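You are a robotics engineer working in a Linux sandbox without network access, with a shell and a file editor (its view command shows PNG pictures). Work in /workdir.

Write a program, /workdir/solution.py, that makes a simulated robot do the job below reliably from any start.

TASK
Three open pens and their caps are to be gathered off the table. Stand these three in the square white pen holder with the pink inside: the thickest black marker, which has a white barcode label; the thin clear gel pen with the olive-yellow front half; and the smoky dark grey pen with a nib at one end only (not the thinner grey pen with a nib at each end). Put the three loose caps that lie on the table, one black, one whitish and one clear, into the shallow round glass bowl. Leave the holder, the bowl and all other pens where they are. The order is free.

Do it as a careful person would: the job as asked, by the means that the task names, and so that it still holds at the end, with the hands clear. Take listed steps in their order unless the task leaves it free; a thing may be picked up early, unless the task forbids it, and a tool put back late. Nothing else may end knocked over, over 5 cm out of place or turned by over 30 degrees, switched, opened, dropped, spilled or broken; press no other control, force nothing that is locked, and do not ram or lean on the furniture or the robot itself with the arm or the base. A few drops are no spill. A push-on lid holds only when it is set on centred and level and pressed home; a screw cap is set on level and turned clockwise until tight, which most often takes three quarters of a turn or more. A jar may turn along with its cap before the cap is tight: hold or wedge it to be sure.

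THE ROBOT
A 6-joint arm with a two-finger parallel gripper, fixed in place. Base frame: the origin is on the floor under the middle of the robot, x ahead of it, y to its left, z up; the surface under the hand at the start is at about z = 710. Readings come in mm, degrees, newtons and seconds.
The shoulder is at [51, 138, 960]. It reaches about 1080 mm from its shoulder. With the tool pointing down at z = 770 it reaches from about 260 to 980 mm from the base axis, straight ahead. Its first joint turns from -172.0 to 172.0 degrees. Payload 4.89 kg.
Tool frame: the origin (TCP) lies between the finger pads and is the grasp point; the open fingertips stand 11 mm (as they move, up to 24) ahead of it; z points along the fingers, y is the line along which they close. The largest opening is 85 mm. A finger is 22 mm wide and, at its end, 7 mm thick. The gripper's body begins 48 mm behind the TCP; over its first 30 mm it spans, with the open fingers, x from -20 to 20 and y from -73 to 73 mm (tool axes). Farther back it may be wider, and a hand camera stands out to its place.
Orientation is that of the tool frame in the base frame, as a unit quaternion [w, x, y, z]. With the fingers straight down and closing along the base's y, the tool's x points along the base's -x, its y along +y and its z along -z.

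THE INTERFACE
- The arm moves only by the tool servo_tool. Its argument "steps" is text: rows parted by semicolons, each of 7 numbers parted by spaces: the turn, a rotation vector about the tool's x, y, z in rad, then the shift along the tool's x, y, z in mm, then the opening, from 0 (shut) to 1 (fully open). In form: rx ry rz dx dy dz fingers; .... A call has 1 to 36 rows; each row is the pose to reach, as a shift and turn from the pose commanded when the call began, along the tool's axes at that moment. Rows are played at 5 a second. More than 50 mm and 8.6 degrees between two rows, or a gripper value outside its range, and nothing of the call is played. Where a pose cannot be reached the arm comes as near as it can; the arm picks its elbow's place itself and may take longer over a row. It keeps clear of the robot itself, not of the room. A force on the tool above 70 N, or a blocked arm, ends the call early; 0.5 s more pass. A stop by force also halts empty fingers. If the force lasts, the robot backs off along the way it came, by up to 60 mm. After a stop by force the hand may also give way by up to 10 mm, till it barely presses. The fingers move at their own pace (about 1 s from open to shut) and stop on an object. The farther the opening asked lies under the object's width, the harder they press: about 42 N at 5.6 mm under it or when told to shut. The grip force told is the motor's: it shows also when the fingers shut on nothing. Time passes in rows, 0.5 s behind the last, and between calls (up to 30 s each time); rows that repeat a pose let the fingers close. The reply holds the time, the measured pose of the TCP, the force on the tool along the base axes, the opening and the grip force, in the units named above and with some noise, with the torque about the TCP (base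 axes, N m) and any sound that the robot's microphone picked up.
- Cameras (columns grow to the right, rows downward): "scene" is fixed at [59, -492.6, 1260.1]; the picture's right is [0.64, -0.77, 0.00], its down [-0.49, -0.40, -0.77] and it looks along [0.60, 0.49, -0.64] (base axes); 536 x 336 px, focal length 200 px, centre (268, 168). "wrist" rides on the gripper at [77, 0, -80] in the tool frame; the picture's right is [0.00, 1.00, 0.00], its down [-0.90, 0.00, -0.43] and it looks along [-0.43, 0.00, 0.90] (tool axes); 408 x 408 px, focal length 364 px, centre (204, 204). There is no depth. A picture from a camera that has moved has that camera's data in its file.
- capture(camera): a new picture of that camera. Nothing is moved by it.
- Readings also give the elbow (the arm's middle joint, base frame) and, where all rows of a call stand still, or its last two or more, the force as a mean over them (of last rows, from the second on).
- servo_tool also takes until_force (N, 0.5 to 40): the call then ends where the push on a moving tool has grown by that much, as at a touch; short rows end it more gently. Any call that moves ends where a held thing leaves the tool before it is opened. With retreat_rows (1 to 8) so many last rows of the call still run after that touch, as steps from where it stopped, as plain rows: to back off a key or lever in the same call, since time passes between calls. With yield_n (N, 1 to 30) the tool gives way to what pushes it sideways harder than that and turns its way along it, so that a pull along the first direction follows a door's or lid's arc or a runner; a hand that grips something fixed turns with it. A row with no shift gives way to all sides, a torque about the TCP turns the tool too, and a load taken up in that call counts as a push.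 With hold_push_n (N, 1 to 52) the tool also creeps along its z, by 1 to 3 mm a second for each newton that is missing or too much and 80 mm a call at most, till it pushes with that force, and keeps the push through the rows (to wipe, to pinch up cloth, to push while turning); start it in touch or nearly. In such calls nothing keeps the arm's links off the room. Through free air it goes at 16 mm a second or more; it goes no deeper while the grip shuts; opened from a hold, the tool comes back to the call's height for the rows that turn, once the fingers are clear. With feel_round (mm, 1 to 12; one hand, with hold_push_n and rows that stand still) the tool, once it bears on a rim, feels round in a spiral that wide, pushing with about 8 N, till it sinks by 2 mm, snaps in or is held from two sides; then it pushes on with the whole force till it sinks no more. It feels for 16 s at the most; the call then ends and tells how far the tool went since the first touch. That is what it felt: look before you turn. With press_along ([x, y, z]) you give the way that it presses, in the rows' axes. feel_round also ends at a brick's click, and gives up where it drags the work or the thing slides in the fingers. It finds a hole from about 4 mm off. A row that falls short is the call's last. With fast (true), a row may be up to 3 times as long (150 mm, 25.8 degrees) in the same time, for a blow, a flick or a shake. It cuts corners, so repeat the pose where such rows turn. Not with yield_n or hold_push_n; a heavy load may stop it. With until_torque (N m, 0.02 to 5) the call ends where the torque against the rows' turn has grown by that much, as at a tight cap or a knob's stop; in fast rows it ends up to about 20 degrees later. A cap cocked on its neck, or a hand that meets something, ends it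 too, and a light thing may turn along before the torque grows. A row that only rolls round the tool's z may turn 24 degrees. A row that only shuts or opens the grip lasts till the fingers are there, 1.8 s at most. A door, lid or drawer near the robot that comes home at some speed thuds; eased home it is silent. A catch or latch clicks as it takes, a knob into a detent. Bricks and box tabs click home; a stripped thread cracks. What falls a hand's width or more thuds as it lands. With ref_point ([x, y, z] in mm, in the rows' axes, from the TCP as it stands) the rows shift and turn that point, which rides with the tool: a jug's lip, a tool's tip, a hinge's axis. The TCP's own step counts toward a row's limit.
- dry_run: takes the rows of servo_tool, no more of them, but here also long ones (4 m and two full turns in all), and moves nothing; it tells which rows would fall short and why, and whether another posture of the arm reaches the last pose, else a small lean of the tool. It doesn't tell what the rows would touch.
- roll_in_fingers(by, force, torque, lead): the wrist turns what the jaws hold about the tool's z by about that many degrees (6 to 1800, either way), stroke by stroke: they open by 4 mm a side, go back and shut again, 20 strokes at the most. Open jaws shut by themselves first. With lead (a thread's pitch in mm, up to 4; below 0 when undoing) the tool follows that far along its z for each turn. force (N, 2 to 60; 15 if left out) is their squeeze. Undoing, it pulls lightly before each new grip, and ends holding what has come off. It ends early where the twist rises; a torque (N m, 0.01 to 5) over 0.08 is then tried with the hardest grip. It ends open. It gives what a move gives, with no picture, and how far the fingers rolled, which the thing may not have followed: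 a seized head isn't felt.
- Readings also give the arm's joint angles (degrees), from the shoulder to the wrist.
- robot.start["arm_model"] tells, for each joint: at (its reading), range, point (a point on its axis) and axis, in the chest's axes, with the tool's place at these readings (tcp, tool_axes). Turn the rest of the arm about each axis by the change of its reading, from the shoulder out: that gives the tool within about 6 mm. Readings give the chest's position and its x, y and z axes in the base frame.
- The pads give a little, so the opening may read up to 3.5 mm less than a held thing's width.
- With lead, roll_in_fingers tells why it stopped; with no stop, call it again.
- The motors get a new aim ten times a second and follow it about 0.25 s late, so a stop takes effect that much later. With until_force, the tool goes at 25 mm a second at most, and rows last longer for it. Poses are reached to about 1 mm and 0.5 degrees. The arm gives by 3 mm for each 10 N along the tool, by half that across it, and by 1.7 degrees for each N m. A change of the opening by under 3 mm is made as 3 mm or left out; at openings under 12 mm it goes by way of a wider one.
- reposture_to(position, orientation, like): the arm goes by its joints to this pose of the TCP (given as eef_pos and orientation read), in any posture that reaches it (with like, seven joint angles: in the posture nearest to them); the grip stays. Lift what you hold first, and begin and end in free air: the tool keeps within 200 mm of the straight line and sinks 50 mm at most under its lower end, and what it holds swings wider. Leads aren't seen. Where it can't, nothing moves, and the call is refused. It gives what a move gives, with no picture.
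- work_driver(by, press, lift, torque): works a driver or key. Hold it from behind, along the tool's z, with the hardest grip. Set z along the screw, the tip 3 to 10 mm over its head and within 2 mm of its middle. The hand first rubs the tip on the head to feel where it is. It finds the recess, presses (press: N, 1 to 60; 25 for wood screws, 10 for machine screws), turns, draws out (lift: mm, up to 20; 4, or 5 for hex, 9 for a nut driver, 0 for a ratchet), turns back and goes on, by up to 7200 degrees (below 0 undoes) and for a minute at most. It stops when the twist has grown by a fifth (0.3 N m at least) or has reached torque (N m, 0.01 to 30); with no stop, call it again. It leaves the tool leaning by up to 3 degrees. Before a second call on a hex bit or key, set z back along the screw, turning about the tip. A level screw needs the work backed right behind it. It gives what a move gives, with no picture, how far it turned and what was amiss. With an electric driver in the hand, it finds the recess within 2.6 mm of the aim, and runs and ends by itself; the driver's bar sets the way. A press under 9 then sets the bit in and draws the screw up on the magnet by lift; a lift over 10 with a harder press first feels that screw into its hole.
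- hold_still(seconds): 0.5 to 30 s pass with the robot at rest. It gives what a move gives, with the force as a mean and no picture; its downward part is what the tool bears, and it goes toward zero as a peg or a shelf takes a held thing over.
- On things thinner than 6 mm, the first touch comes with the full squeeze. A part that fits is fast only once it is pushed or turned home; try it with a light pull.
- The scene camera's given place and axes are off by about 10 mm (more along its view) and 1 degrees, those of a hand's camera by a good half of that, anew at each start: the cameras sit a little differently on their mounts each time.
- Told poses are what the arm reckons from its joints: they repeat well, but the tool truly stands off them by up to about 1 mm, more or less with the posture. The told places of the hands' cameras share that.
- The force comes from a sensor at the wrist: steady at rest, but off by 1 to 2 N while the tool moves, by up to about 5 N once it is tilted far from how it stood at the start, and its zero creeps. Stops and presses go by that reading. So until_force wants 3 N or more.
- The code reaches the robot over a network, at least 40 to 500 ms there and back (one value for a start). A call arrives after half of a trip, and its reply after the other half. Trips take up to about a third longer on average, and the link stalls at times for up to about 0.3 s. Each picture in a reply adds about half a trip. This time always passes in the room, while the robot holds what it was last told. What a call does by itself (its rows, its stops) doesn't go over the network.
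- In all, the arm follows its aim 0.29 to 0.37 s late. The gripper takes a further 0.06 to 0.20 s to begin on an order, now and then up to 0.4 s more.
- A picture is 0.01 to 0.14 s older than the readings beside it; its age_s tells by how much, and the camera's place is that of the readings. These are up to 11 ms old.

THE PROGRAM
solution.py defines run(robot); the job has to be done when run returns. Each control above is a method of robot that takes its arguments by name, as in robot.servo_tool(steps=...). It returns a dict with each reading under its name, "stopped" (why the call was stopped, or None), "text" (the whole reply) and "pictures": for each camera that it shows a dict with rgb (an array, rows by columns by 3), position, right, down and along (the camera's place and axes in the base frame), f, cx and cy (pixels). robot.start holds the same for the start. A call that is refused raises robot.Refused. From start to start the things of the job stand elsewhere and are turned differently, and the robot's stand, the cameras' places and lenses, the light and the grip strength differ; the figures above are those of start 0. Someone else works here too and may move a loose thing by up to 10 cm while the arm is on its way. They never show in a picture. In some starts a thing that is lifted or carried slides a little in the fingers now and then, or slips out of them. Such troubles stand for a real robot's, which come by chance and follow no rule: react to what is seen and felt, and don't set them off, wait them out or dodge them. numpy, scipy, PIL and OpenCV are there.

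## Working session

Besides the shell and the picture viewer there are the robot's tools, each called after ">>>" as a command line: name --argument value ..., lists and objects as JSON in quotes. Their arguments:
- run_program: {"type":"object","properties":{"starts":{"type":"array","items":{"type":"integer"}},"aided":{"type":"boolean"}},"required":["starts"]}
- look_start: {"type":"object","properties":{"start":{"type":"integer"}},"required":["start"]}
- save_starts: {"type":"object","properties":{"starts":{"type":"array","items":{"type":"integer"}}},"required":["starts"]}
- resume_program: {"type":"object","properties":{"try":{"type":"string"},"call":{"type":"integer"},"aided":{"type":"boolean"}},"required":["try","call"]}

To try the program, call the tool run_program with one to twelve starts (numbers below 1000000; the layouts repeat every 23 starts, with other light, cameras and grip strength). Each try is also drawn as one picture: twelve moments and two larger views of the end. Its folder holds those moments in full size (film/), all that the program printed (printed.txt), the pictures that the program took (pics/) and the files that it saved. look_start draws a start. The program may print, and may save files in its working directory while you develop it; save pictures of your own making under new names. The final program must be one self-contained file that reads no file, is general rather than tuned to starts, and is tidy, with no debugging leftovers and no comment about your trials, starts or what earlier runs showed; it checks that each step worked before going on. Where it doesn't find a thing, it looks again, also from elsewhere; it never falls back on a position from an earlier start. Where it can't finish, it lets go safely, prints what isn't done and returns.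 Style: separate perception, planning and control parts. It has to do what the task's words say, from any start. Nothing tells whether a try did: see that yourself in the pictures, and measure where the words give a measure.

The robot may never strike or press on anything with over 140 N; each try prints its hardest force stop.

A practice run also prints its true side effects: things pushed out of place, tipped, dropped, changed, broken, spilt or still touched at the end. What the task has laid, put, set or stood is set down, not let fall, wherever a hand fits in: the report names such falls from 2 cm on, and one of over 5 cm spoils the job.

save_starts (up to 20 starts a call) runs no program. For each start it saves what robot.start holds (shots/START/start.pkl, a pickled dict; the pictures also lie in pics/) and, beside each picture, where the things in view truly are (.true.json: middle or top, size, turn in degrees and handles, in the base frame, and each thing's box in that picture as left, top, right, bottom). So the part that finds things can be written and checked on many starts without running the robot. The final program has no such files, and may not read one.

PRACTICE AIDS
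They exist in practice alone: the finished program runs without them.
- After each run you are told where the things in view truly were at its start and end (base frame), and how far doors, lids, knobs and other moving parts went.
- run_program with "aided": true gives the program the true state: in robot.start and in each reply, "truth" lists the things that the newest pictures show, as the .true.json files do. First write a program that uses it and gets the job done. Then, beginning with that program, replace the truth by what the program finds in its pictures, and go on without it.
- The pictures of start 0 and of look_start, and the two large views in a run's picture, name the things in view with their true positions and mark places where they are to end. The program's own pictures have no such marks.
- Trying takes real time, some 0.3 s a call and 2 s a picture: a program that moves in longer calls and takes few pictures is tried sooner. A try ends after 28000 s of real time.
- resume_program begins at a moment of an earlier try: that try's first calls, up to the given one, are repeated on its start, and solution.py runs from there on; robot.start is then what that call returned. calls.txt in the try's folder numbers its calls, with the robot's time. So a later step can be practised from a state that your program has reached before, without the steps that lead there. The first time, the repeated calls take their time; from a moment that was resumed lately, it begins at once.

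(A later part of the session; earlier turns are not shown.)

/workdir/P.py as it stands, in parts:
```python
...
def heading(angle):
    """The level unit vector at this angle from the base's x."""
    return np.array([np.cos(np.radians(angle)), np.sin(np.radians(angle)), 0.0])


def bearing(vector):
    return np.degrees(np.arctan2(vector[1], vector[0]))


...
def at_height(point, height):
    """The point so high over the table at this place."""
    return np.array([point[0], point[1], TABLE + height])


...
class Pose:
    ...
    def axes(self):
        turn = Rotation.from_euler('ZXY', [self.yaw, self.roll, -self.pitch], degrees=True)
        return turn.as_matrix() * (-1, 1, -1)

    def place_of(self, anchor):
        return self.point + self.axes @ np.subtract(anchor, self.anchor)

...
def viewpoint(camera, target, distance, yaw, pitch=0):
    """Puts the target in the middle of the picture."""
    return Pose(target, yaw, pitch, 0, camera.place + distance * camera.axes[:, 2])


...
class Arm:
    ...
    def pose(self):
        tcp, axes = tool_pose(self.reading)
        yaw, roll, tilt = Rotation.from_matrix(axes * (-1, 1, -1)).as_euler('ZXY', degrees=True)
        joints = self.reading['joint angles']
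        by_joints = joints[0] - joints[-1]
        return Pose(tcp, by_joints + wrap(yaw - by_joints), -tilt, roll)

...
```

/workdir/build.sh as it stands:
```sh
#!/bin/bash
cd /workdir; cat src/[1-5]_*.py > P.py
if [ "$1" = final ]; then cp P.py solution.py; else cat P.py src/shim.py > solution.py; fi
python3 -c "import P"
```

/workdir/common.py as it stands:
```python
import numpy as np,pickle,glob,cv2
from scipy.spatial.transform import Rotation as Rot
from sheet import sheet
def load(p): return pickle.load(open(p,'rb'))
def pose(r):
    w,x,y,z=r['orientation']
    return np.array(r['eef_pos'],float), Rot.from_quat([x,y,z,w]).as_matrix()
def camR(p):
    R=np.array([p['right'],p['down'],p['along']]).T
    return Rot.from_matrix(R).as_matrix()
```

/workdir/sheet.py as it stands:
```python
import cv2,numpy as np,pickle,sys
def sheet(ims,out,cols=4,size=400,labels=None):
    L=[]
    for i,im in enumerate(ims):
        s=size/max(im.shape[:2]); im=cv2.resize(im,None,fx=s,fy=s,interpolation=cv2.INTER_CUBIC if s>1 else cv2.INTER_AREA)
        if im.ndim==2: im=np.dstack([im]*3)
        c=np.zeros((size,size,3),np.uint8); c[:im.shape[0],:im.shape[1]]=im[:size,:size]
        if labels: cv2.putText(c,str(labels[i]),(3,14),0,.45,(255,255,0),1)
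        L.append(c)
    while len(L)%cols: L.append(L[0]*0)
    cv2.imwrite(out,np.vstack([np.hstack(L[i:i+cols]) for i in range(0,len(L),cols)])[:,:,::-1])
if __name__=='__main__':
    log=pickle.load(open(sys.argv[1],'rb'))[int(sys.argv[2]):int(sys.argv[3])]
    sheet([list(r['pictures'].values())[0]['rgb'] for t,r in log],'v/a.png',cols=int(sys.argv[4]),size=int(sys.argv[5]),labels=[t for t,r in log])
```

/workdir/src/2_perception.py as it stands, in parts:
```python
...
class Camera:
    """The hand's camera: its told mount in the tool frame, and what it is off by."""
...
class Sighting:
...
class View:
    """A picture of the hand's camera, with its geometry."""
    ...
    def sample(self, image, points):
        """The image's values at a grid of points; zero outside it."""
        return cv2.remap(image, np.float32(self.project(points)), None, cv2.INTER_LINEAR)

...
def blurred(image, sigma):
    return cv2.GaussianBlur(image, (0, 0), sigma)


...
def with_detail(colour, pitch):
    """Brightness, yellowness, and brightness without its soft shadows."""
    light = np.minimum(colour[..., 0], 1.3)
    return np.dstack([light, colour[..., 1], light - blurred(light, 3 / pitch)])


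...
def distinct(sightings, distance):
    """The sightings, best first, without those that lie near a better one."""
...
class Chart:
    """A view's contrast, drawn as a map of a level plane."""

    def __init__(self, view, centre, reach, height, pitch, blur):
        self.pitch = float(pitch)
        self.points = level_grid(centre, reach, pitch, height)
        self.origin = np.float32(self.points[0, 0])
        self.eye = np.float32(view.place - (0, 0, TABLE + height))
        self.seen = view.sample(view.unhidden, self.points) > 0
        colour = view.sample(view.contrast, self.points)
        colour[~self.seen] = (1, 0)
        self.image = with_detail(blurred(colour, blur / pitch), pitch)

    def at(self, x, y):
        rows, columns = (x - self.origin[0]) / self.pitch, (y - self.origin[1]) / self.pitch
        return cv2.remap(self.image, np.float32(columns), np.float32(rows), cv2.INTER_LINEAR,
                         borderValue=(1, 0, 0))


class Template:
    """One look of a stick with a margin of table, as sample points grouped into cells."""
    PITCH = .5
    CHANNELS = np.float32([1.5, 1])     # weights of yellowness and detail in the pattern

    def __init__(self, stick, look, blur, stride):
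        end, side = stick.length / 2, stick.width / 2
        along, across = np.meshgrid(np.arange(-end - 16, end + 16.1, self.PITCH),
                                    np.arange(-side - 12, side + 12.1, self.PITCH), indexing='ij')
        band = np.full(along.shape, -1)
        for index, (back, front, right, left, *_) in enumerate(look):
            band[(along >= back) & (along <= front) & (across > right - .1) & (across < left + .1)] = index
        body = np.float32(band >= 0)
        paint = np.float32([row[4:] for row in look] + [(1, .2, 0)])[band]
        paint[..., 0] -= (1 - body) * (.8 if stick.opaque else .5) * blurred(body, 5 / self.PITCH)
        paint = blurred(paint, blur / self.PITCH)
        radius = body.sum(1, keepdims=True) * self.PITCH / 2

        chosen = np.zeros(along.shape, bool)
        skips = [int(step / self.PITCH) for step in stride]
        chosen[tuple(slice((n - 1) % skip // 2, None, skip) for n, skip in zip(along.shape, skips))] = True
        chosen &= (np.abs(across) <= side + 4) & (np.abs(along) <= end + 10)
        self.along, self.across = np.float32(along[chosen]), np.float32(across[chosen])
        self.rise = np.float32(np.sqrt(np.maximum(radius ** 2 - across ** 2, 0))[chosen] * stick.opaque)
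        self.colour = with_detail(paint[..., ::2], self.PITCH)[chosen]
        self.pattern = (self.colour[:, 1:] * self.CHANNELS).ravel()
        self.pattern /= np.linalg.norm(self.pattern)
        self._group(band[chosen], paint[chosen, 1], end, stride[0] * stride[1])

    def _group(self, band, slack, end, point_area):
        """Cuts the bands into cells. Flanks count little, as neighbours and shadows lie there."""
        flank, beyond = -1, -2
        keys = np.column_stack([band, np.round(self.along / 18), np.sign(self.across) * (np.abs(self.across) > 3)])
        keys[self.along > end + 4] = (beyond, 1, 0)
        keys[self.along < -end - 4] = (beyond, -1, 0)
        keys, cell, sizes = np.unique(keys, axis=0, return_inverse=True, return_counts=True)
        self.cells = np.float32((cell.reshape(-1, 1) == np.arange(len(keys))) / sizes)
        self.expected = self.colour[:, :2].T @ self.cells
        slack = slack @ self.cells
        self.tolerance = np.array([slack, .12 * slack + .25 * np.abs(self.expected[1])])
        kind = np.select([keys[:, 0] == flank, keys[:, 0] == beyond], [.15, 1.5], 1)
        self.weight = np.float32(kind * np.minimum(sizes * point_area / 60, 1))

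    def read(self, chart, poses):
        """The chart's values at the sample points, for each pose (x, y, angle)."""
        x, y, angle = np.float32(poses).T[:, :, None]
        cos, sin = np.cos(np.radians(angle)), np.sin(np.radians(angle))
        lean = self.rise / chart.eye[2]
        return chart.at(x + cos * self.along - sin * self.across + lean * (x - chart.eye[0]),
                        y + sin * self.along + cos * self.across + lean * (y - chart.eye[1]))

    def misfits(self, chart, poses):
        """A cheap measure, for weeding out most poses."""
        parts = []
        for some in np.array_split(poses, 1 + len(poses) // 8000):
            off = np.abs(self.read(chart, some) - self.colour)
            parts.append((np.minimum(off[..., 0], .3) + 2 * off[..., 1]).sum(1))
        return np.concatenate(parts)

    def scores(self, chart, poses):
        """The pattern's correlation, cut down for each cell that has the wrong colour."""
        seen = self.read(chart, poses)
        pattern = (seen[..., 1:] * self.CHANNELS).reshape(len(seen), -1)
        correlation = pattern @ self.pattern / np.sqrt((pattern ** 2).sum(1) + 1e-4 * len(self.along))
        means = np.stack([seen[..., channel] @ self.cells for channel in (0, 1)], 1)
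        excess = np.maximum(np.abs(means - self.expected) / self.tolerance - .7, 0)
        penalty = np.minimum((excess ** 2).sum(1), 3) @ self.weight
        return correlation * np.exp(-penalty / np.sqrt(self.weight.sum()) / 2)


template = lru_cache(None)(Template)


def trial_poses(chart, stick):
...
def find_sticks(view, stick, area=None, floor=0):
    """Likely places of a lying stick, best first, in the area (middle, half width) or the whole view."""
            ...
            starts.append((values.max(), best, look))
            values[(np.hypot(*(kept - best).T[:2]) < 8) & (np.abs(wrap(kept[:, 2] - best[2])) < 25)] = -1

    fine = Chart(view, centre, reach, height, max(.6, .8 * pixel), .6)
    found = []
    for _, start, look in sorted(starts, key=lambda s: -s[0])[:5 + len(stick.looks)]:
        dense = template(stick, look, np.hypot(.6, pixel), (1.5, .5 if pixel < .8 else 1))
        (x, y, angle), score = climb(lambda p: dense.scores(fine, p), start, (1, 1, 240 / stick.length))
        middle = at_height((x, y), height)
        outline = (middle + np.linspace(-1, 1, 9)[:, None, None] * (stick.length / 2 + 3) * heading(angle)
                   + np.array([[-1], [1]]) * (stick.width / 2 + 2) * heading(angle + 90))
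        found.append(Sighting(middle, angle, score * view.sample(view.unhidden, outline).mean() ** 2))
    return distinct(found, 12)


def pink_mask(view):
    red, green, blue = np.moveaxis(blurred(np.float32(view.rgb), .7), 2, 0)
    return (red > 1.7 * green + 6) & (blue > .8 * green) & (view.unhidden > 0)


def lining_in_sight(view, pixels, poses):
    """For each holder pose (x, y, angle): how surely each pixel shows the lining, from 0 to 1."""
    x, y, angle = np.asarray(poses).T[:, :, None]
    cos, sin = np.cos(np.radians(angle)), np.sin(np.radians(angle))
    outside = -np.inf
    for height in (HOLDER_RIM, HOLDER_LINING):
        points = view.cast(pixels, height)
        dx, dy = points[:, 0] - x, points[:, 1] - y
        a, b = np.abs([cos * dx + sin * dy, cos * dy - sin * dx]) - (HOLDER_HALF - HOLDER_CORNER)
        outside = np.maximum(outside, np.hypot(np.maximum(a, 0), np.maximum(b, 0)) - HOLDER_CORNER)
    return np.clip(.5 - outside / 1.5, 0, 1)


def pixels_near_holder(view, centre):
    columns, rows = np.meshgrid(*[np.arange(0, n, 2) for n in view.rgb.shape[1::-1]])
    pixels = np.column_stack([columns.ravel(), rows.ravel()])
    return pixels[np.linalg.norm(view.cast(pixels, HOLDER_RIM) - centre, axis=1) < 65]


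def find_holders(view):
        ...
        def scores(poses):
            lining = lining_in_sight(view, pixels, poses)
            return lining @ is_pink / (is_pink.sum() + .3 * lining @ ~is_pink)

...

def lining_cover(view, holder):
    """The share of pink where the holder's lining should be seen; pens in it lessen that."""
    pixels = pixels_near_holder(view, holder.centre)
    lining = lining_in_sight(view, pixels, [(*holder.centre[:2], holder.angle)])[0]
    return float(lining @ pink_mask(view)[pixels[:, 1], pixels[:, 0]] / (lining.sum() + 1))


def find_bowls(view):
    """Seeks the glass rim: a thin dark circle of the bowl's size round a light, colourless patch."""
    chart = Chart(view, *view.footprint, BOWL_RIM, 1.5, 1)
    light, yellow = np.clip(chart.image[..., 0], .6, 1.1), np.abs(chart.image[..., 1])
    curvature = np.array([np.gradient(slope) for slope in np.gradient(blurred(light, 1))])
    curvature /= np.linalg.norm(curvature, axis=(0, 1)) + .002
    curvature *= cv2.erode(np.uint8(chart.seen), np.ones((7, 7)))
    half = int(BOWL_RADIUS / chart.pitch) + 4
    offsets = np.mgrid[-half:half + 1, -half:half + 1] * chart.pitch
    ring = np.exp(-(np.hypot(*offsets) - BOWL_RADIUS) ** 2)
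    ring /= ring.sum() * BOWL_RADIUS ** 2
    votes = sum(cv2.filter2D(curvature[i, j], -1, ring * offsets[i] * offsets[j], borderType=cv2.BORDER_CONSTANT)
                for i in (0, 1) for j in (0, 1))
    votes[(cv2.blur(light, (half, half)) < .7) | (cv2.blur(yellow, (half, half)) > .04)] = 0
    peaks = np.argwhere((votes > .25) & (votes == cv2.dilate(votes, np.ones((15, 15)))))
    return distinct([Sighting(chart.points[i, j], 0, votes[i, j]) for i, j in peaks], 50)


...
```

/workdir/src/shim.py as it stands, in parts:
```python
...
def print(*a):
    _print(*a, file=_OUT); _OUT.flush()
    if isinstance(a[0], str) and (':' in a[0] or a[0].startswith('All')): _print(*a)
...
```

```bash
cd /workdir && grep -v "find_sticks.*\[\]" runs/007_start0/dev.txt | cut -c1-210 | sed -n '30,150p'
```

```text
   truth blue gel pen cap ([600.0, -285.0, 719.0], -89.0, 91)
   truth long fine liner cap ([611.0, -300.0, 715.0], -90.0, 90)
   truth black gel pen cap ([605.0, -309.0, 715.0], -90.0, 90)
   truth long red twin marker cap ([612.0, -266.0, 715.0], -88.0, 90)
   truth red gel pen cap ([598.0, -278.0, 714.0], -88.0, 90)
   truth grey twin marker ([574.0, -274.0, 721.0], -88.0, 90)
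11 calibrate/survey/look_from/travel/move 22.8 [731.1, 63.9, 1081.1] 85.0 [-0.6, 0.0, 0.4] -10.2 
12 calibrate/survey/look_from/look/picture PIC 5
   truth album cover ([855.0, 192.0, 748.0], None, None)
   truth photo album ([855.0, 194.0, 734.0], -91.0, 0)
   truth black brush pen ([623.0, -116.0, 715.0], -98.0, 90)
   truth black double marker ([617.0, -128.0, 715.0], -99.0, 90)
   truth peach gel pen ([596.0, -135.0, 715.0], -99.0, 90)
   truth dried-out brown marker ([637.0, 296.0, 717.0], -90.0, 90)
   truth grey twin-tip pen ([587.0, -145.0, 714.0], -100.0, 90)
   truth black sign pen ([607.0, -161.0, 715.0], -99.0, 90)
    find_sticks smoky grey pen [([700.4, 356.5], 267.1, 0.01), ([680.7, 338.7], 21.1, 0.01)]
    find_sticks olive gel pen [([475.6, 276.6], 260.1, 0.19), ([658.6, 291.0], 15.0, 0.18)]
    find_sticks smoky grey pen [([599.8, -157.8], 172.9, 0.07), ([565.7, -147.3], 160.3, 0.05)]
    find_sticks olive gel pen [([537.0, -124.6], 0.9, 0.13), ([592.6, -126.1], 178.4, 0.09)]
    find_sticks smoky grey pen [([84.6, -258.3], 174.2, 0.19)]
    find_sticks olive gel pen [([153.9, -296.7], 86.2, 0.07), ([170.0, -245.2], 232.8, 0.06)]
    find_sticks smoky grey pen [([528.3, -777.7], 176.5, 0.07), ([542.0, -778.7], 355.8, 0.07)]
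    find_sticks smoky grey pen [([609.7, -152.0], 346.7, 0.05), ([622.3, -113.8], 176.1, 0.05)]
    find_sticks olive gel pen [([644.2, -70.0], 176.2, 0.12), ([580.6, -65.6], 355.8, 0.07)]
    find_sticks smoky grey pen [([1055.4, 8.4], 92.3, 0.14), ([1056.2, 136.8], 92.5, 0.11)]
    find_sticks olive gel pen [([554.7, 207.1], 80.4, 0.24), ([948.0, 45.5], 6.0, 0.22)]
13 calibrate/look_from/travel/move 30.1 [505.6, 234.4, 900.8] 85.0 [0.1, -0.4, -0.4] -11.3 
14 calibrate/look_from/travel/move 31.6 [504.8, 233.8, 864.8] 85.0 [0.3, 0.5, -0.1] -11.1 
15 calibrate/look_from/look/picture PIC 6
   truth second album page ([855.0, 189.0, 741.0], None, None)
   truth third album page ([855.0, 187.0, 739.0], None, None)
16 calibrate/look_from/travel/move 33.2 [504.9, 234.1, 899.0] 85.0 [-0.2, 0.3, -0.8] -11.1 
17 calibrate/look_from/travel/move 35.1 [540.8, 151.7, 899.3] 85.0 [0.7, 0.6, -0.2] -21.2 
18 calibrate/look_from/travel/move 36.6 [540.6, 151.9, 865.1] 85.0 [0.2, 0.0, 0.3] -21.4 
19 calibrate/look_from/look/picture PIC 7
20 calibrate/look_from/travel/move 38.2 [541.3, 152.3, 898.9] 85.0 [-0.7, 0.0, -0.2] -21.3 
21 calibrate/look_from/travel/move 42.8 [539.1, 121.9, 881.3] 85.0 [0.0, 0.4, 0.6] -109.5 
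22 calibrate/look_from/look/picture PIC 8
   truth left table drawer ([341.0, -120.0, 612.0], None, None)
23 calibrate/look_from/travel/move 50.2 [525.7, 172.0, 937.7] 85.0 [-0.4, 0.5, -0.3] 31.2 
24 calibrate/look_from/look/picture PIC 9
25 calibrate/look_from/travel/move 54.2 [580.6, 265.0, 869.9] 85.0 [-0.3, -0.3, 0.6] 97.6 
26 calibrate/look_from/look/picture PIC 10
27 calibrate/look_from/travel/move 59.2 [507.7, 221.7, 897.1] 85.0 [0.9, 1.0, 0.2] 159.3 
28 calibrate/look_from/travel/move 60.7 [508.1, 221.8, 865.8] 85.0 [0.7, 0.7, 0.2] 159.9 
29 calibrate/look_from/look/picture PIC 11
    calibrated [-0.73  3.2   4.29 -0.21 -0.1  -0.14]
    find_holders  []
    find_holders  []
    find_holders  []
    find_holders  []
    find_holders  []
    find_holders  [([843.1, -133.2], -29.1, 0.67)]
30 find_holder/search/check_holder/look_at/look_from/travel/move 63.4 [508.1, 222.0, 896.8] 85.0 [1.2, 0.4, -0.2] 159.9 
31 find_holder/search/check_holder/look_at/look_from/travel/move 69.9 [835.2, -78.1, 939.1] 85.0 [-0.5, 1.1, 0.3] 12.9 
32 find_holder/search/check_holder/look_at/look_from/look/picture PIC 12
   truth pen button ([823.0, -200.0, 714.0], None, None)
   truth aqua click pen ([879.0, -200.0, 715.0], -90.0, 90)
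    find_holders  [([857.6, -121.4], 6.1, 0.98)]
    find_bowls  []
    find_bowls  [([263.3, -319.6], 0.0, 0.56), ([528.8, -192.1], 0.0, 0.29)]
    find_bowls  [([261.7, -324.2], 0.0, 0.86)]
    find_bowls  []
    find_bowls  [([572.7, -340.9], 0.0, 0.29), ([595.2, -211.9], 0.0, 0.27)]
    find_bowls  [([615.2, -81.4], 0.0, 0.28)]
33 find_bowl/search/check_bowl/look_from/travel/move 77.5 [325.8, -296.8, 874.1] 85.0 [0.5, -0.3, 0.0] 88.8 
34 find_bowl/search/check_bowl/look_from/look/picture PIC 13
   truth black gel pen ([548.0, -308.0, 714.0], -90.0, 90)
   truth black charcoal pencil ([558.0, -259.0, 714.0], -88.0, 90)
   truth dark sketching pencil ([569.0, -291.0, 714.0], -90.0, 90)
   truth black fine liner ([571.0, -299.0, 714.0], -90.0, 90)
   truth black twin marker ([572.0, -319.0, 714.0], -90.0, 90)
    find_bowls  [([266.4, -323.7], 0.0, 0.54)]
    find_sticks black marker [([543.9, -53.7], 34.5, 0.01), ([556.5, -36.1], 172.6, 0.01)]
    find_sticks black marker [([581.7, -98.1], 352.9, 0.66), ([594.8, -156.6], 348.2, 0.17)]
    find_sticks black marker [([99.6, -248.6], 187.9, 0.07), ([126.7, -236.6], 46.2, 0.07)]
    find_sticks black marker [([716.7, -844.8], 144.3, 0.02), ([720.7, -820.5], 208.0, 0.02)]
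    find_sticks black marker [([576.8, -318.6], 0.5, 0.18), ([563.5, -319.0], 178.5, 0.13)]
    find_sticks black marker [([581.1, -99.4], 356.4, 0.05), ([634.8, -166.0], 166.2, 0.03)]
35 gather/find_stick/search/confirm/look_at/look_from/travel/move 87.1 [610.0, -101.5, 893.7] 85.0 [0.4, 0.4, -0.2] 162.2 
36 gather/find_stick/search/confirm/look_at/look_from/look/picture PIC 14
   truth white gel pen cap ([590.0, -244.0, 714.0], -90.0, 90)
    find_sticks black marker [([581.1, -97.9], 352.4, 0.52), ([601.6, -155.8], 171.8, 0.16)]
37 gather/pick/hover/look_from/travel/move 90.0 [524.0, -90.1, 897.8] 85.0 [1.0, -0.2, 0.3] 156.7 
38 gather/pick/hover/look_from/travel/move 91.9 [524.6, -90.4, 801.6] 85.0 [1.3, -0.3, 0.9] 156.6 
39 gather/pick/hover/look_from/look/picture PIC 15
    find_sticks black marker [([581.1, -97.8], 352.9, 0.62), ([600.4, -155.5], 173.1, 0.09)]
40 gather/pick/move 95.7 [524.7, -90.5, 760.4] 20.3 [1.3, 0.8, 0.1] 156.1 
41 gather/pick/move 97.2 [523.9, -91.2, 758.0] 20.3 [0.9, 0.9, 0.2] 155.9 
42 gather/pick/feel 100.4 [524.4, -90.5, 737.0] 20.3 [0.5, -0.2, 0.4] 156.0 stopped in row 13: the force on the tool changed by as much as was asked; the commanded pose now lies on the row's line, as far along 
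43 gather/pick/move 101.9 [524.6, -90.5, 739.1] 20.3 [1.2, 0.8, -0.1] 156.1 
44 gather/pick/grip/set_fingers 103.4 [524.6, -90.5, 739.1] 16.4 [1.1, 0.2, -0.3] 156.1 
45 gather/pick/move 105.9 [523.9, -90.3, 791.6] 16.4 [2.3, 0.4, 0.1] 156.0 
46 gather/stand/check_holder/look_at/look_from/travel/move 107.8 [523.9, -90.2, 897.0] 16.4 [1.4, 0.5, -0.1] 156.0 
47 gather/stand/check_holder/look_at/look_from/travel/move 115.7 [811.5, -81.4, 938.3] 16.4 [-0.3, 0.6, -0.4] -16.2 
48 gather/stand/check_holder/look_at/look_from/travel/move 117.6 [818.8, -79.3, 938.8] 16.4 [0.2, 0.2, 0.2] -21.0 
49 gather/stand/check_holder/look_at/look_from/look/picture PIC 16
   truth thick black marker ([769.0, -85.0, 902.0], 96.0, 106)
    find_holders  [([857.0, -122.5], 5.6, 0.84)]
50 gather/stand/move 123.0 [857.0, -100.3, 979.5] 16.4 [2.0, 0.2, 0.8] -21.5 
51 gather/stand/feel 128.3 [856.7, -99.6, 873.6] 16.4 [1.9, 0.5, 1.4] -22.0 
52 gather/stand/look/picture PIC 17
   truth thick black marker ([870.0, -106.0, 813.0], 96.0, 169)
cover 0.6624694896746142
53 gather/stand/feel 132.2 [856.5, -99.3, 836.0] 16.4 [1.9, 0.5, 3.0] -21.0 stopped in row 15: the force on the tool changed by as much as was asked; the commanded pose now lies on the row's line, as far along 
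54 gather/stand/release/set_fingers 133.5 [856.5, -99.3, 835.9] 21.3 [2.1, -0.4, 1.8] -21.0 
55 gather/stand/move 136.6 [818.4, -100.1, 869.2] 21.3 [2.7, 0.4, 1.4] -22.0 
56 gather/stand/move 138.1 [817.1, -100.0, 907.5] 21.3 [2.4, 0.5, 0.7] -22.0 
57 gather/stand/look_at/look_from/travel/move 142.4 [864.1, -122.7, 969.5] 84.7 [0.3, 0.3, 0.1] -21.6 
58 gather/stand/look_at/look_from/look/picture PIC 18
   truth thick black marker ([872.0, -99.0, 774.0], 107.0, 167)
   truth pen holder ([859.0, -118.0, 761.0], 10.0, 0)
    find_holders  [([858.7, -118.3], 9.8, 0.95)]
after Sighting(centre=array([ 858.7036552 , -118.34287472,  810.        ]), angle=np.float64(9.8046875), score=0.9478549560141928) 0.8699558587135733
    find_sticks smoky grey pen [([565.9, -34.7], 356.2, 0.08), ([550.4, -33.5], 353.7, 0.07)]
    find_sticks smoky grey pen [([603.0, -161.0], 172.9, 0.07), ([569.3, -150.7], 160.5, 0.05)]
    find_sticks smoky grey pen [([93.4, -264.3], 357.1, 0.19)]
    find_sticks smoky grey pen [([715.8, -820.5], 118.7, 0.1)]
    find_sticks smoky grey pen [([610.0, -158.2], 345.3, 0.05), ([624.0, -120.0], 173.7, 0.05)]
    find_sticks smoky grey pen [([1060.4, 136.0], 92.8, 0.11), ([1060.4, 263.4], 89.3, 0.1)]
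```

```bash
cd /workdir && grep -n "out of reach" -B3 runs/007_start0/dev.txt | cut -c1-200 | sed -n '1,5p;31,36p'; grep -n "lay/" -B12 runs/007_start0/dev.txt | grep -v truth | cut -c1-200 | head -24; grep -n "stand/feel" -A12 runs/007_start0/dev.txt | cut -c1-170| tail -16; tail -1 runs/007_start0/dev.txt
```

```text
150-    find_sticks smoky grey pen [([610.0, -158.2], 345.3, 0.05), ([624.0, -120.0], 173.7, 0.05)]
151-    find_sticks smoky grey pen [([1060.4, 136.0], 92.8, 0.11), ([1060.4, 263.4], 89.3, 0.1)]
152-59 gather/find_stick/search/confirm/look_at/look_from/travel/move 145.9 [876.2, -109.2, 964.1] 84.7 [-0.4, 0.2, 0.2] -15.4 
153:smoky grey pen: a pose is out of reach
--
290-125 gather/lay/find_bowl/search/sources/survey/look_from/look/picture PIC 32
291-   truth thick marker cap ([281.0, -252.0, 988.0], -161.0, 82)
292-126 gather/lay/find_bowl/search/sources/survey/look_from/travel/move 301.8 [86.9, -369.4, 1003.8] 16.8 [0.6, 0.3, 0.5] -2.0 
293:black cap: a pose is out of reach
--
324-147 gather/find_stick/search/sources/survey/look_from/travel/move 345.7 [281.2, -255.7, 1004.8] 85.0 [-0.3, 0.7, 0.9] -2.1 
254-    find_sticks black cap [([591.5, -387.1], 325.0, 0.66), ([608.8, -318.0], 185.3, 0.1)]
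255-103 gather/pick/hover/look_from/travel/move 247.8 [591.4, -387.2, 799.4] 84.7 [0.3, 0.8, 0.0] -12.8 
256-104 gather/pick/hover/look_from/look/picture PIC 25
258-    find_sticks black cap [([591.6, -387.1], 325.1, 0.47)]
259-105 gather/pick/move 250.8 [591.9, -386.7, 757.7] 24.5 [0.1, 0.5, 0.4] -12.9 
260-106 gather/pick/move 252.3 [591.6, -386.8, 756.6] 24.5 [-0.2, 0.7, 0.2] -13.2 
261-107 gather/pick/feel 255.6 [591.9, -386.8, 734.5] 24.5 [0.1, 0.8, 0.0] -12.7 stopped in row 14: the force on the tool changed by as much as was asked; the commanded pose now lies on the row's line
262-108 gather/pick/move 257.1 [591.9, -388.0, 735.4] 24.5 [-0.3, 0.2, 0.1] -13.0 
263-109 gather/pick/grip/set_fingers 258.6 [591.9, -388.0, 735.3] 16.8 [-0.1, -0.2, 0.1] -13.0 
264-110 gather/pick/move 261.1 [591.3, -387.2, 789.5] 16.8 [0.2, -0.7, 0.0] -13.5 
265:111 gather/lay/check_bowl/look_from/travel/move 263.2 [591.5, -386.0, 898.6] 16.8 [-0.5, 0.0, 0.1] -13.4 
266:112 gather/lay/check_bowl/look_from/travel/move 270.3 [335.4, -337.5, 875.3] 16.8 [0.3, -0.1, 0.4] 122.4 
267:113 gather/lay/check_bowl/look_from/look/picture PIC 26
269-    find_bowls  []
270:114 gather/lay/find_bowl/search/sources/around/look_at/look_from/travel/move 277.6 [227.9, -288.1, 1032.5] 16.8 [-0.3, 1.1, 0.7] -35.3 
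271:115 gather/lay/find_bowl/search/sources/around/look_at/look_from/look/picture PIC 27
274:116 gather/lay/find_bowl/search/sources/around/look_at/look_from/travel/move 281.6 [285.8, -274.8, 1032.6] 16.8 [0.5, 0.5, 0.3] 34.8 
275:117 gather/lay/find_bowl/search/sources/around/look_at/look_from/look/picture PIC 28
277-    find_bowls  [([260.3, -323.7], 0.0, 0.56)]
278-    find_bowls  [([262.6, -323.3], 0.0, 0.53)]
279:118 gather/lay/find_bowl/search/check_bowl/look_from/travel/move 284.4 [293.5, -261.1, 874.9] 16.8 [0.6, 0.9, -0.7] 46.6 
280:119 gather/lay/find_bowl/search/check_bowl/look_from/look/picture PIC 29
282-    find_bowls  [([264.0, -320.0], 0.0, 0.3)]
283:120 gather/lay/find_bowl/search/sources/survey/look_from/travel/move 291.5 [232.5, 303.0, 1002.2] 16.8 [0.6, 0.4, 0.7] 11.2 
233-94 gather/stand/look/picture PIC 22
234-   truth olive gel pen ([839.0, -123.0, 821.0], 99.0, 171)
235-cover 0.0
236:95 gather/stand/feel 229.4 [806.1, -127.1, 835.8] 8.0 [3.1, 1.1, 2.8] -12.8 stopped in row 16: the force on the tool changed by as much as was asked; the commanded po
237-96 gather/stand/release/set_fingers 230.7 [806.0, -127.1, 835.8] 12.9 [2.8, 1.4, 1.8] -12.8 
238-97 gather/stand/move 233.8 [763.6, -133.8, 857.7] 12.9 [2.6, 0.8, 2.5] -14.4 
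239-98 gather/stand/move 235.3 [763.1, -133.0, 901.6] 12.9 [2.1, 1.3, 1.9] -14.3 
240-99 gather/stand/look_at/look_from/travel/move 239.8 [864.9, -118.7, 968.5] 84.7 [-1.2, 1.3, 0.3] -24.0 
241-100 gather/stand/look_at/look_from/look/picture PIC 23
242-   truth olive gel pen ([837.0, -122.0, 781.0], 98.0, 169)
243-    find_holders  [([858.8, -118.5], 10.2, 0.95)]
244-after Sighting(centre=array([ 858.77263655, -118.53355776,  810.        ]), angle=np.float64(10.15625), score=0.9482605490695896) 0.852401729029366
245-    find_sticks black cap [([545.6, -29.7], 181.0, 0.02), ([576.5, -30.7], -3.2, 0.02)]
246-    find_sticks black cap [([591.7, -387.9], 142.7, 0.56), ([548.5, -312.2], 180.0, 0.15)]
247-    find_sticks black cap [([146.4, -226.9], 117.7, 0.2), ([144.5, -213.7], 209.9, 0.06)]
248-    find_sticks black cap [([686.1, -825.7], 300.0, 0.25), ([680.5, -837.6], 7.9, 0.08)]
cpu 52
```

```bash
cd /workdir && cat > lp.py <<'EOF'
import sys
from common import *
L=load(f'runs/{sys.argv[1]}/log.pkl'); idx=[int(x) for x in sys.argv[2].split(',')]
sheet([np.clip(L[i][1]['pictures']['wrist']['rgb']*max(1,130/np.median(L[i][1]['pictures']['wrist']['rgb'])),0,255).astype('u1') for i in idx],'v/a.png',min(4,len(idx)),int(sys.argv[3]) if len(sys.argv)>3 else 340,[f'{i} '+'/'.join(L[i][0].split('/')[1:3]) for i in idx])
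EOF
python3 lp.py 007_start0 13,26,29,15,16,17,18,22,23,0,1,5
```

```text
(no output)
```

View /workdir/v/a.png

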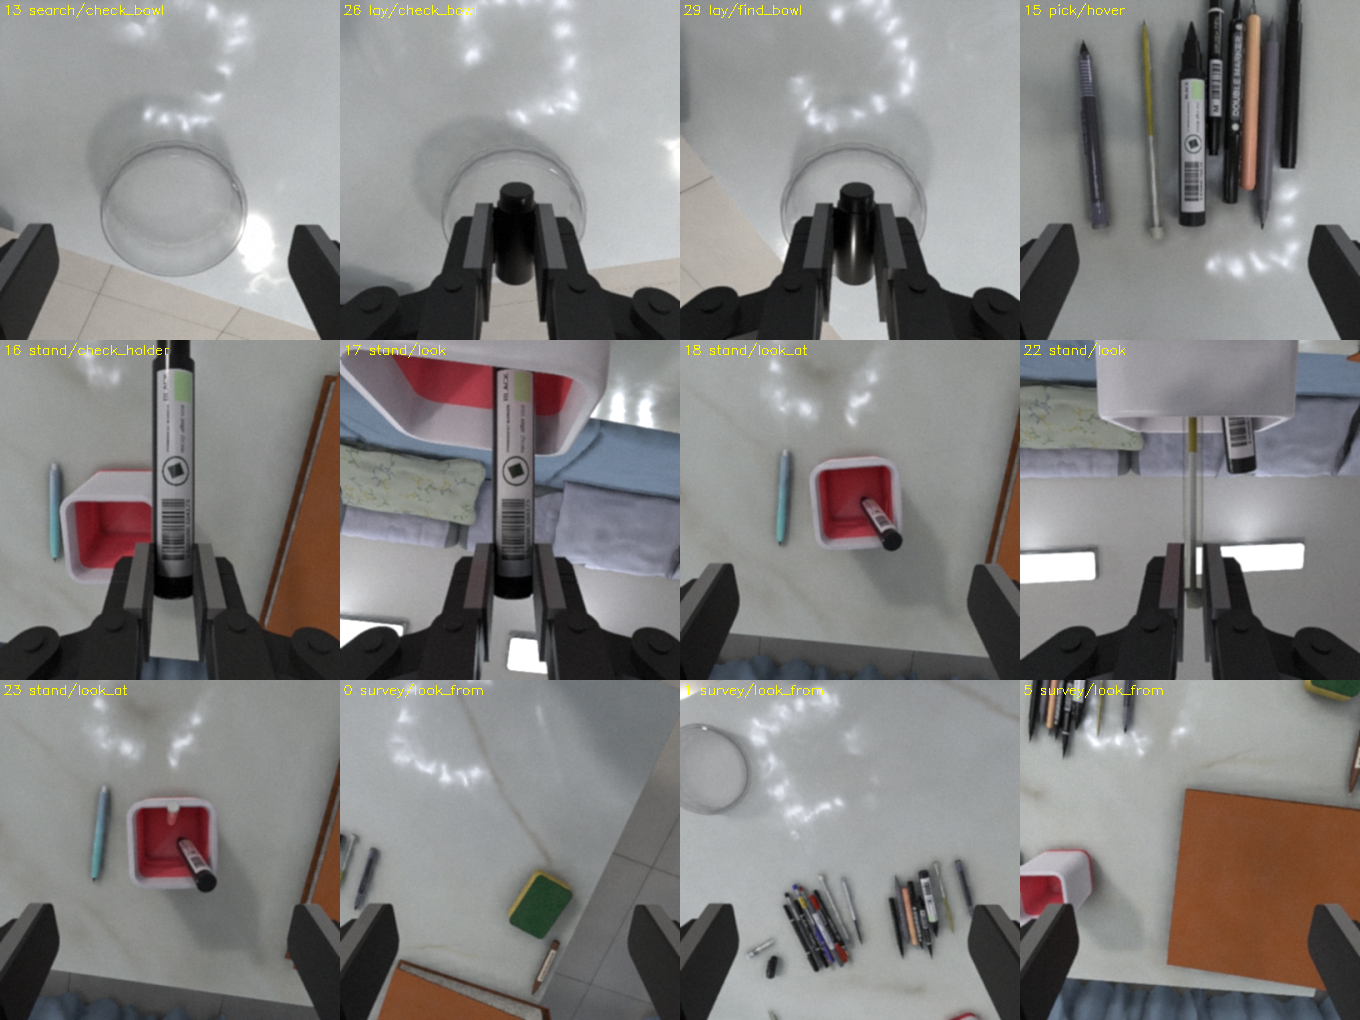

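```bash
cd /workdir && sed -n '57,62p;125,128p' runs/007_start0/calls.txt | cut -c1-400; sed -n 152,175p runs/007_start0/dev.txt | cut -c1-170
```

```text
57 142.4 s servo_tool
58 142.5 s capture
59 145.9 s servo_tool
60 147.0 s servo_tool
61 149.5 s servo_tool
62 152.5 s servo_tool
125 299.3 s capture
126 301.8 s servo_tool
127 303.5 s servo_tool
128 306.8 s servo_tool
59 gather/find_stick/search/confirm/look_at/look_from/travel/move 145.9 [876.2, -109.2, 964.1] 84.7 [-0.4, 0.2, 0.2] -15.4 
smoky grey pen: a pose is out of reach
60 gather/free_hand/release/set_fingers 147.0 [876.2, -109.3, 964.0] 84.7 [-0.5, 0.2, 0.1] -15.4 
61 gather/free_hand/move 149.5 [876.2, -108.7, 898.3] 84.7 [-0.8, 0.8, 0.7] -15.4 
    find_sticks smoky grey pen [([565.9, -34.7], 356.2, 0.08), ([550.4, -33.5], 353.7, 0.07)]
    find_sticks smoky grey pen [([603.0, -161.0], 172.9, 0.07), ([569.3, -150.7], 160.5, 0.05)]
    find_sticks smoky grey pen [([93.4, -264.3], 357.1, 0.19)]
    find_sticks smoky grey pen [([715.8, -820.5], 118.7, 0.1)]
    find_sticks smoky grey pen [([610.0, -158.2], 345.3, 0.05), ([624.0, -120.0], 173.7, 0.05)]
    find_sticks smoky grey pen [([1060.4, 136.0], 92.8, 0.11), ([1060.4, 263.4], 89.3, 0.1)]
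62 gather/find_stick/search/confirm/look_at/look_from/travel/move 152.5 [905.9, -76.6, 896.5] 84.7 [-1.0, 0.3, 0.6] -1.4 
smoky grey pen: a pose is out of reach
63 gather/free_hand/release/set_fingers 153.6 [905.5, -76.9, 896.8] 84.7 [-1.1, 0.3, 0.6] -1.5 
64 gather/free_hand/move 155.1 [905.3, -77.0, 898.8] 84.7 [-0.2, 1.0, 0.2] -1.5 
    find_sticks smoky grey pen [([565.9, -34.7], 356.2, 0.08), ([550.4, -33.5], 353.7, 0.07)]
    find_sticks smoky grey pen [([603.0, -161.0], 172.9, 0.07), ([569.3, -150.7], 160.5, 0.05)]
    find_sticks smoky grey pen [([93.4, -264.3], 357.1, 0.19)]
    find_sticks smoky grey pen [([715.8, -820.5], 118.7, 0.1)]
    find_sticks smoky grey pen [([610.0, -158.2], 345.3, 0.05), ([624.0, -120.0], 173.7, 0.05)]
    find_sticks smoky grey pen [([1060.4, 136.0], 92.8, 0.11), ([1060.4, 263.4], 89.3, 0.1)]
65 gather/find_stick/search/confirm/look_at/look_from/travel/move 157.8 [906.9, -74.2, 898.8] 84.7 [-0.7, 0.7, 0.2] -0.6 
smoky grey pen: a pose is out of reach
66 gather/free_hand/release/set_fingers 158.9 [906.9, -74.3, 898.7] 84.7 [0.1, 0.4, 0.3] -0.5 
67 gather/free_hand/move 160.4 [906.9, -74.3, 898.7] 84.7 [-0.2, 0.7, 0.2] -0.5 
```

```bash
cd /workdir && python3 - <<'EOF'
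s=open('src/2_perception.py').read()
s=s.replace('''    """A view's contrast, drawn as a map of a level plane."""''','''    """A view as a map of a level plane: brightness, yellowness, detail, and whether it is seen."""''')
s=s.replace("self.image = with_detail(blurred(colour, blur / pitch), pitch)","self.image = np.dstack([with_detail(blurred(colour, blur / pitch), pitch), self.seen])")
s=s.replace("borderValue=(1, 0, 0))","borderValue=(1, 0, 0, 0))")
s=s.replace('''        self.pattern = (self.colour[:, 1:] * self.CHANNELS).ravel()
        self.pattern /= np.linalg.norm(self.pattern)
''','')
s=s.replace('''    CHANNELS = np.float32([1.5, 1])     # weights of yellowness and detail in the pattern
''','')
s=s.replace("self.colour = with_detail(paint[..., ::2], self.PITCH)[chosen]","self.light, self.yellow, self.detail = with_detail(paint[..., ::2], self.PITCH)[chosen].T")
s=s.replace('''        self.expected = self.colour[:, :2].T @ self.cells
''','')
s=s.replace("np.abs(self.expected[1])","np.abs(self.yellow @ self.cells)")
a=s.index("    def read(self, chart"); b=s.index("template = lru_cache")
s=s[:a]+'''    def read(self, chart, poses):
        """The chart's channels at the sample points, for each pose (x, y, angle)."""
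        x, y, angle = np.float32(poses).T[:, :, None]
        cos, sin = np.cos(np.radians(angle)), np.sin(np.radians(angle))
        lean = self.rise / chart.eye[2]
        return cv2.split(chart.at(x + cos * self.along - sin * self.across + lean * (x - chart.eye[0]),
                                  y + sin * self.along + cos * self.across + lean * (y - chart.eye[1])))

    def misfits(self, chart, poses):
        """A cheap measure, for weeding out most poses."""
        parts = []
        for some in np.array_split(poses, 1 + len(poses) // 8000):
            light, yellow, _, seen = self.read(chart, some)
            off = np.minimum(np.abs(light - self.light), .3) + 2 * np.abs(yellow - self.yellow)
            parts.append((seen * off + .18 * (1 - seen)).sum(1))
        return np.concatenate(parts)

    def scores(self, chart, poses):
        """The pattern's correlation, cut down for cells of the wrong colour and for unseen parts."""
        light, yellow, detail, seen = self.read(chart, poses)
        gain = 2.25
        correlation = (detail @ self.detail + gain * yellow @ self.yellow) / np.sqrt(
            (detail ** 2 + gain * yellow ** 2 + 1e-4).sum(1) * (self.detail ** 2 + gain * self.yellow ** 2).sum())
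        off = np.stack([seen * (light - self.light) @ self.cells, seen * (yellow - self.yellow) @ self.cells], 1)
        excess = np.maximum(np.abs(off) / self.tolerance - .7, 0)
        penalty = np.minimum((excess ** 2).sum(1), 3) @ self.weight
        return correlation * np.exp(-penalty / np.sqrt(self.weight.sum()) / 2) * seen.mean(1) ** 2


'''+s[b:]
a=s.index("        middle = at_height((x, y), height)"); b=s.index("    return distinct(found, 12)")
s=s[:a]+"        found.append(Sighting(at_height((x, y), height), angle, score))\n"+s[b:]
s=s.replace("light, yellow = np.clip(chart.image[..., 0]","light, yellow = np.clip(chart.image[..., 0]")
a=s.index("def lining_cover"); b=s.index("def find_bowls")
s=s[:a]+'''def hidden_lining(view, holder):
    """The share of the holder's lining that should be in sight but is not; pens in it add to that."""
    pixels = pixels_near_holder(view, holder.centre)
    inside = beyond_lining(view, pixels, [(*holder.centre[:2], holder.angle)])[0] < -2
    return 1 - pink_mask(view)[pixels[inside, 1], pixels[inside, 0]].sum() / max(inside.sum(), 1)


'''+s[b:]
s=s.replace('''def lining_in_sight(view, pixels, poses):
    """For each holder pose (x, y, angle): how surely each pixel shows the lining, from 0 to 1."""''','''def beyond_lining(view, pixels, poses):
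    """For each holder pose (x, y, angle): how far each pixel lies outside the lining that is in sight."""''')
s=s.replace("    return np.clip(.5 - outside / 1.5, 0, 1)\n","    return outside\n")
s=s.replace("lining = lining_in_sight(view, pixels, poses)","lining = np.clip(.5 - beyond_lining(view, pixels, poses) / 1.5, 0, 1)")
open('src/2_perception.py','w').write(s)
EOF
./build.sh; cat > cover.py <<'EOF'
from common import *
import P
cam=P.Camera(np.array([77,0,-80.]),np.array([[0,1,0],[-.902,0,-.431],[-.431,0,.902]]).T,np.ones(6)*1e-9)
def view(pose):
    R=pose.axes@cam.axes
    return P.View(dict(rgb=np.zeros((408,408,3),'u1'),f=364,cx=204,cy=204,position=pose.place_of(cam.place),right=R[:,0],down=R[:,1],along=R[:,2]),cam)
G=np.array([(x,y,715.) for x in range(150,1050,20) for y in range(-900,500,20)]); r=np.hypot(*G[:,:2].T); az=np.degrees(np.arctan2(G[:,1],G[:,0]))
k=(r>380)&(r<1000)&(az>-72)&(az<30); G=G[k]
def cov(poses):
    ok=np.zeros((len(G),4),bool)
    for p in poses:
        v=view(p); m=cv2.erode(v.unhidden,np.ones((9,9)),borderValue=0)
        for j,a in enumerate((0,45,90,135)):
            ok[:,j]|=v.sample(m,G[:,None]+np.linspace(-72,72,5)[:,None]*P.heading(a)).min(1)>0
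    return ok
if __name__=='__main__':
  for dist,pitch,rings in [(480,-10,((480, (20, -22, -64)), (800, (-59, -27, 5)))),
    (500,-5,((540,(20,-8,-36,-64)),(900,(-62,-41,-20,1,22)))),(500,-5,((580,(18,-8,-34,-60)),(900,(-62,-41,-20,1,22)))),
    (520,-5,((580,(18,-8,-34,-60)),(920,(-60,-34,-8,18)))),(520,-10,((570,(18,-8,-34,-60)),(880,(-60,-34,-8,18)))),(480,-5,((580,(18,-8,-34,-60)),(900,(-60,-34,-8,18))))]:
    T=[P.at_height(R*P.heading(a),0) for R,A in rings for a in A]; ps=[P.viewpoint(cam,t,dist,P.bearing(t),pitch) for t in T]
    ok=cov(ps); print(dist,pitch,rings,ok.mean().round(3),[np.round([np.hypot(*p.place_of((0,0,0))[:2]),p.place_of((0,0,0))[2]]) for p in (ps[0],ps[-1])])
EOF
python3 cover.py; python3 - <<'EOF'
from common import *
import P
L=load('runs/007_start0/log.pkl'); cam=P.Camera(*load('runs/007_start0/cam.pkl'))
for i in (0,1,5):
    v=P.View(L[i][1]['pictures']['wrist'],cam)
    for st in P.PENS: print(i,st.name,[(s.centre.round(),round(s.score,2)) for s in P.find_sticks(v,st)[:1]])
EOF
```

```text
480 -10 ((480, (20, -22, -64)), (800, (-59, -27, 5))) 0.784 [array([ 413., 1080.]), array([ 733., 1080.])]
500 -5 ((540, (20, -8, -36, -64)), (900, (-62, -41, -20, 1, 22))) 0.989 [array([ 434., 1092.]), array([ 794., 1092.])]
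500 -5 ((580, (18, -8, -34, -60)), (900, (-62, -41, -20, 1, 22))) 0.983 [array([ 474., 1092.]), array([ 794., 1092.])]
520 -5 ((580, (18, -8, -34, -60)), (920, (-60, -34, -8, 18))) 0.984 [array([ 467., 1110.]), array([ 807., 1110.])]
520 -10 ((570, (18, -8, -34, -60)), (880, (-60, -34, -8, 18))) 0.969 [array([ 493., 1119.]), array([ 803., 1119.])]
480 -5 ((580, (18, -8, -34, -60)), (900, (-60, -34, -8, 18))) 0.942 [array([ 481., 1073.]), array([ 801., 1073.])]
0 black marker [(array([492., -85., 718.]), 0.02)]
0 smoky grey pen [(array([578., -35., 715.]), 0.22)]
0 olive gel pen [(array([487., 282., 714.]), 0.33)]
1 black marker [(array([582., -98., 718.]), 0.66)]
1 smoky grey pen [(array([578., -36., 715.]), 0.16)]
1 olive gel pen [(array([582., -72., 714.]), 0.92)]
5 black marker [(array([ 602., -154.,  718.]), 0.12)]
5 smoky grey pen [(array([584., -35., 715.]), 0.18)]
5 olive gel pen [(array([564., 205., 714.]), 0.29)]
```

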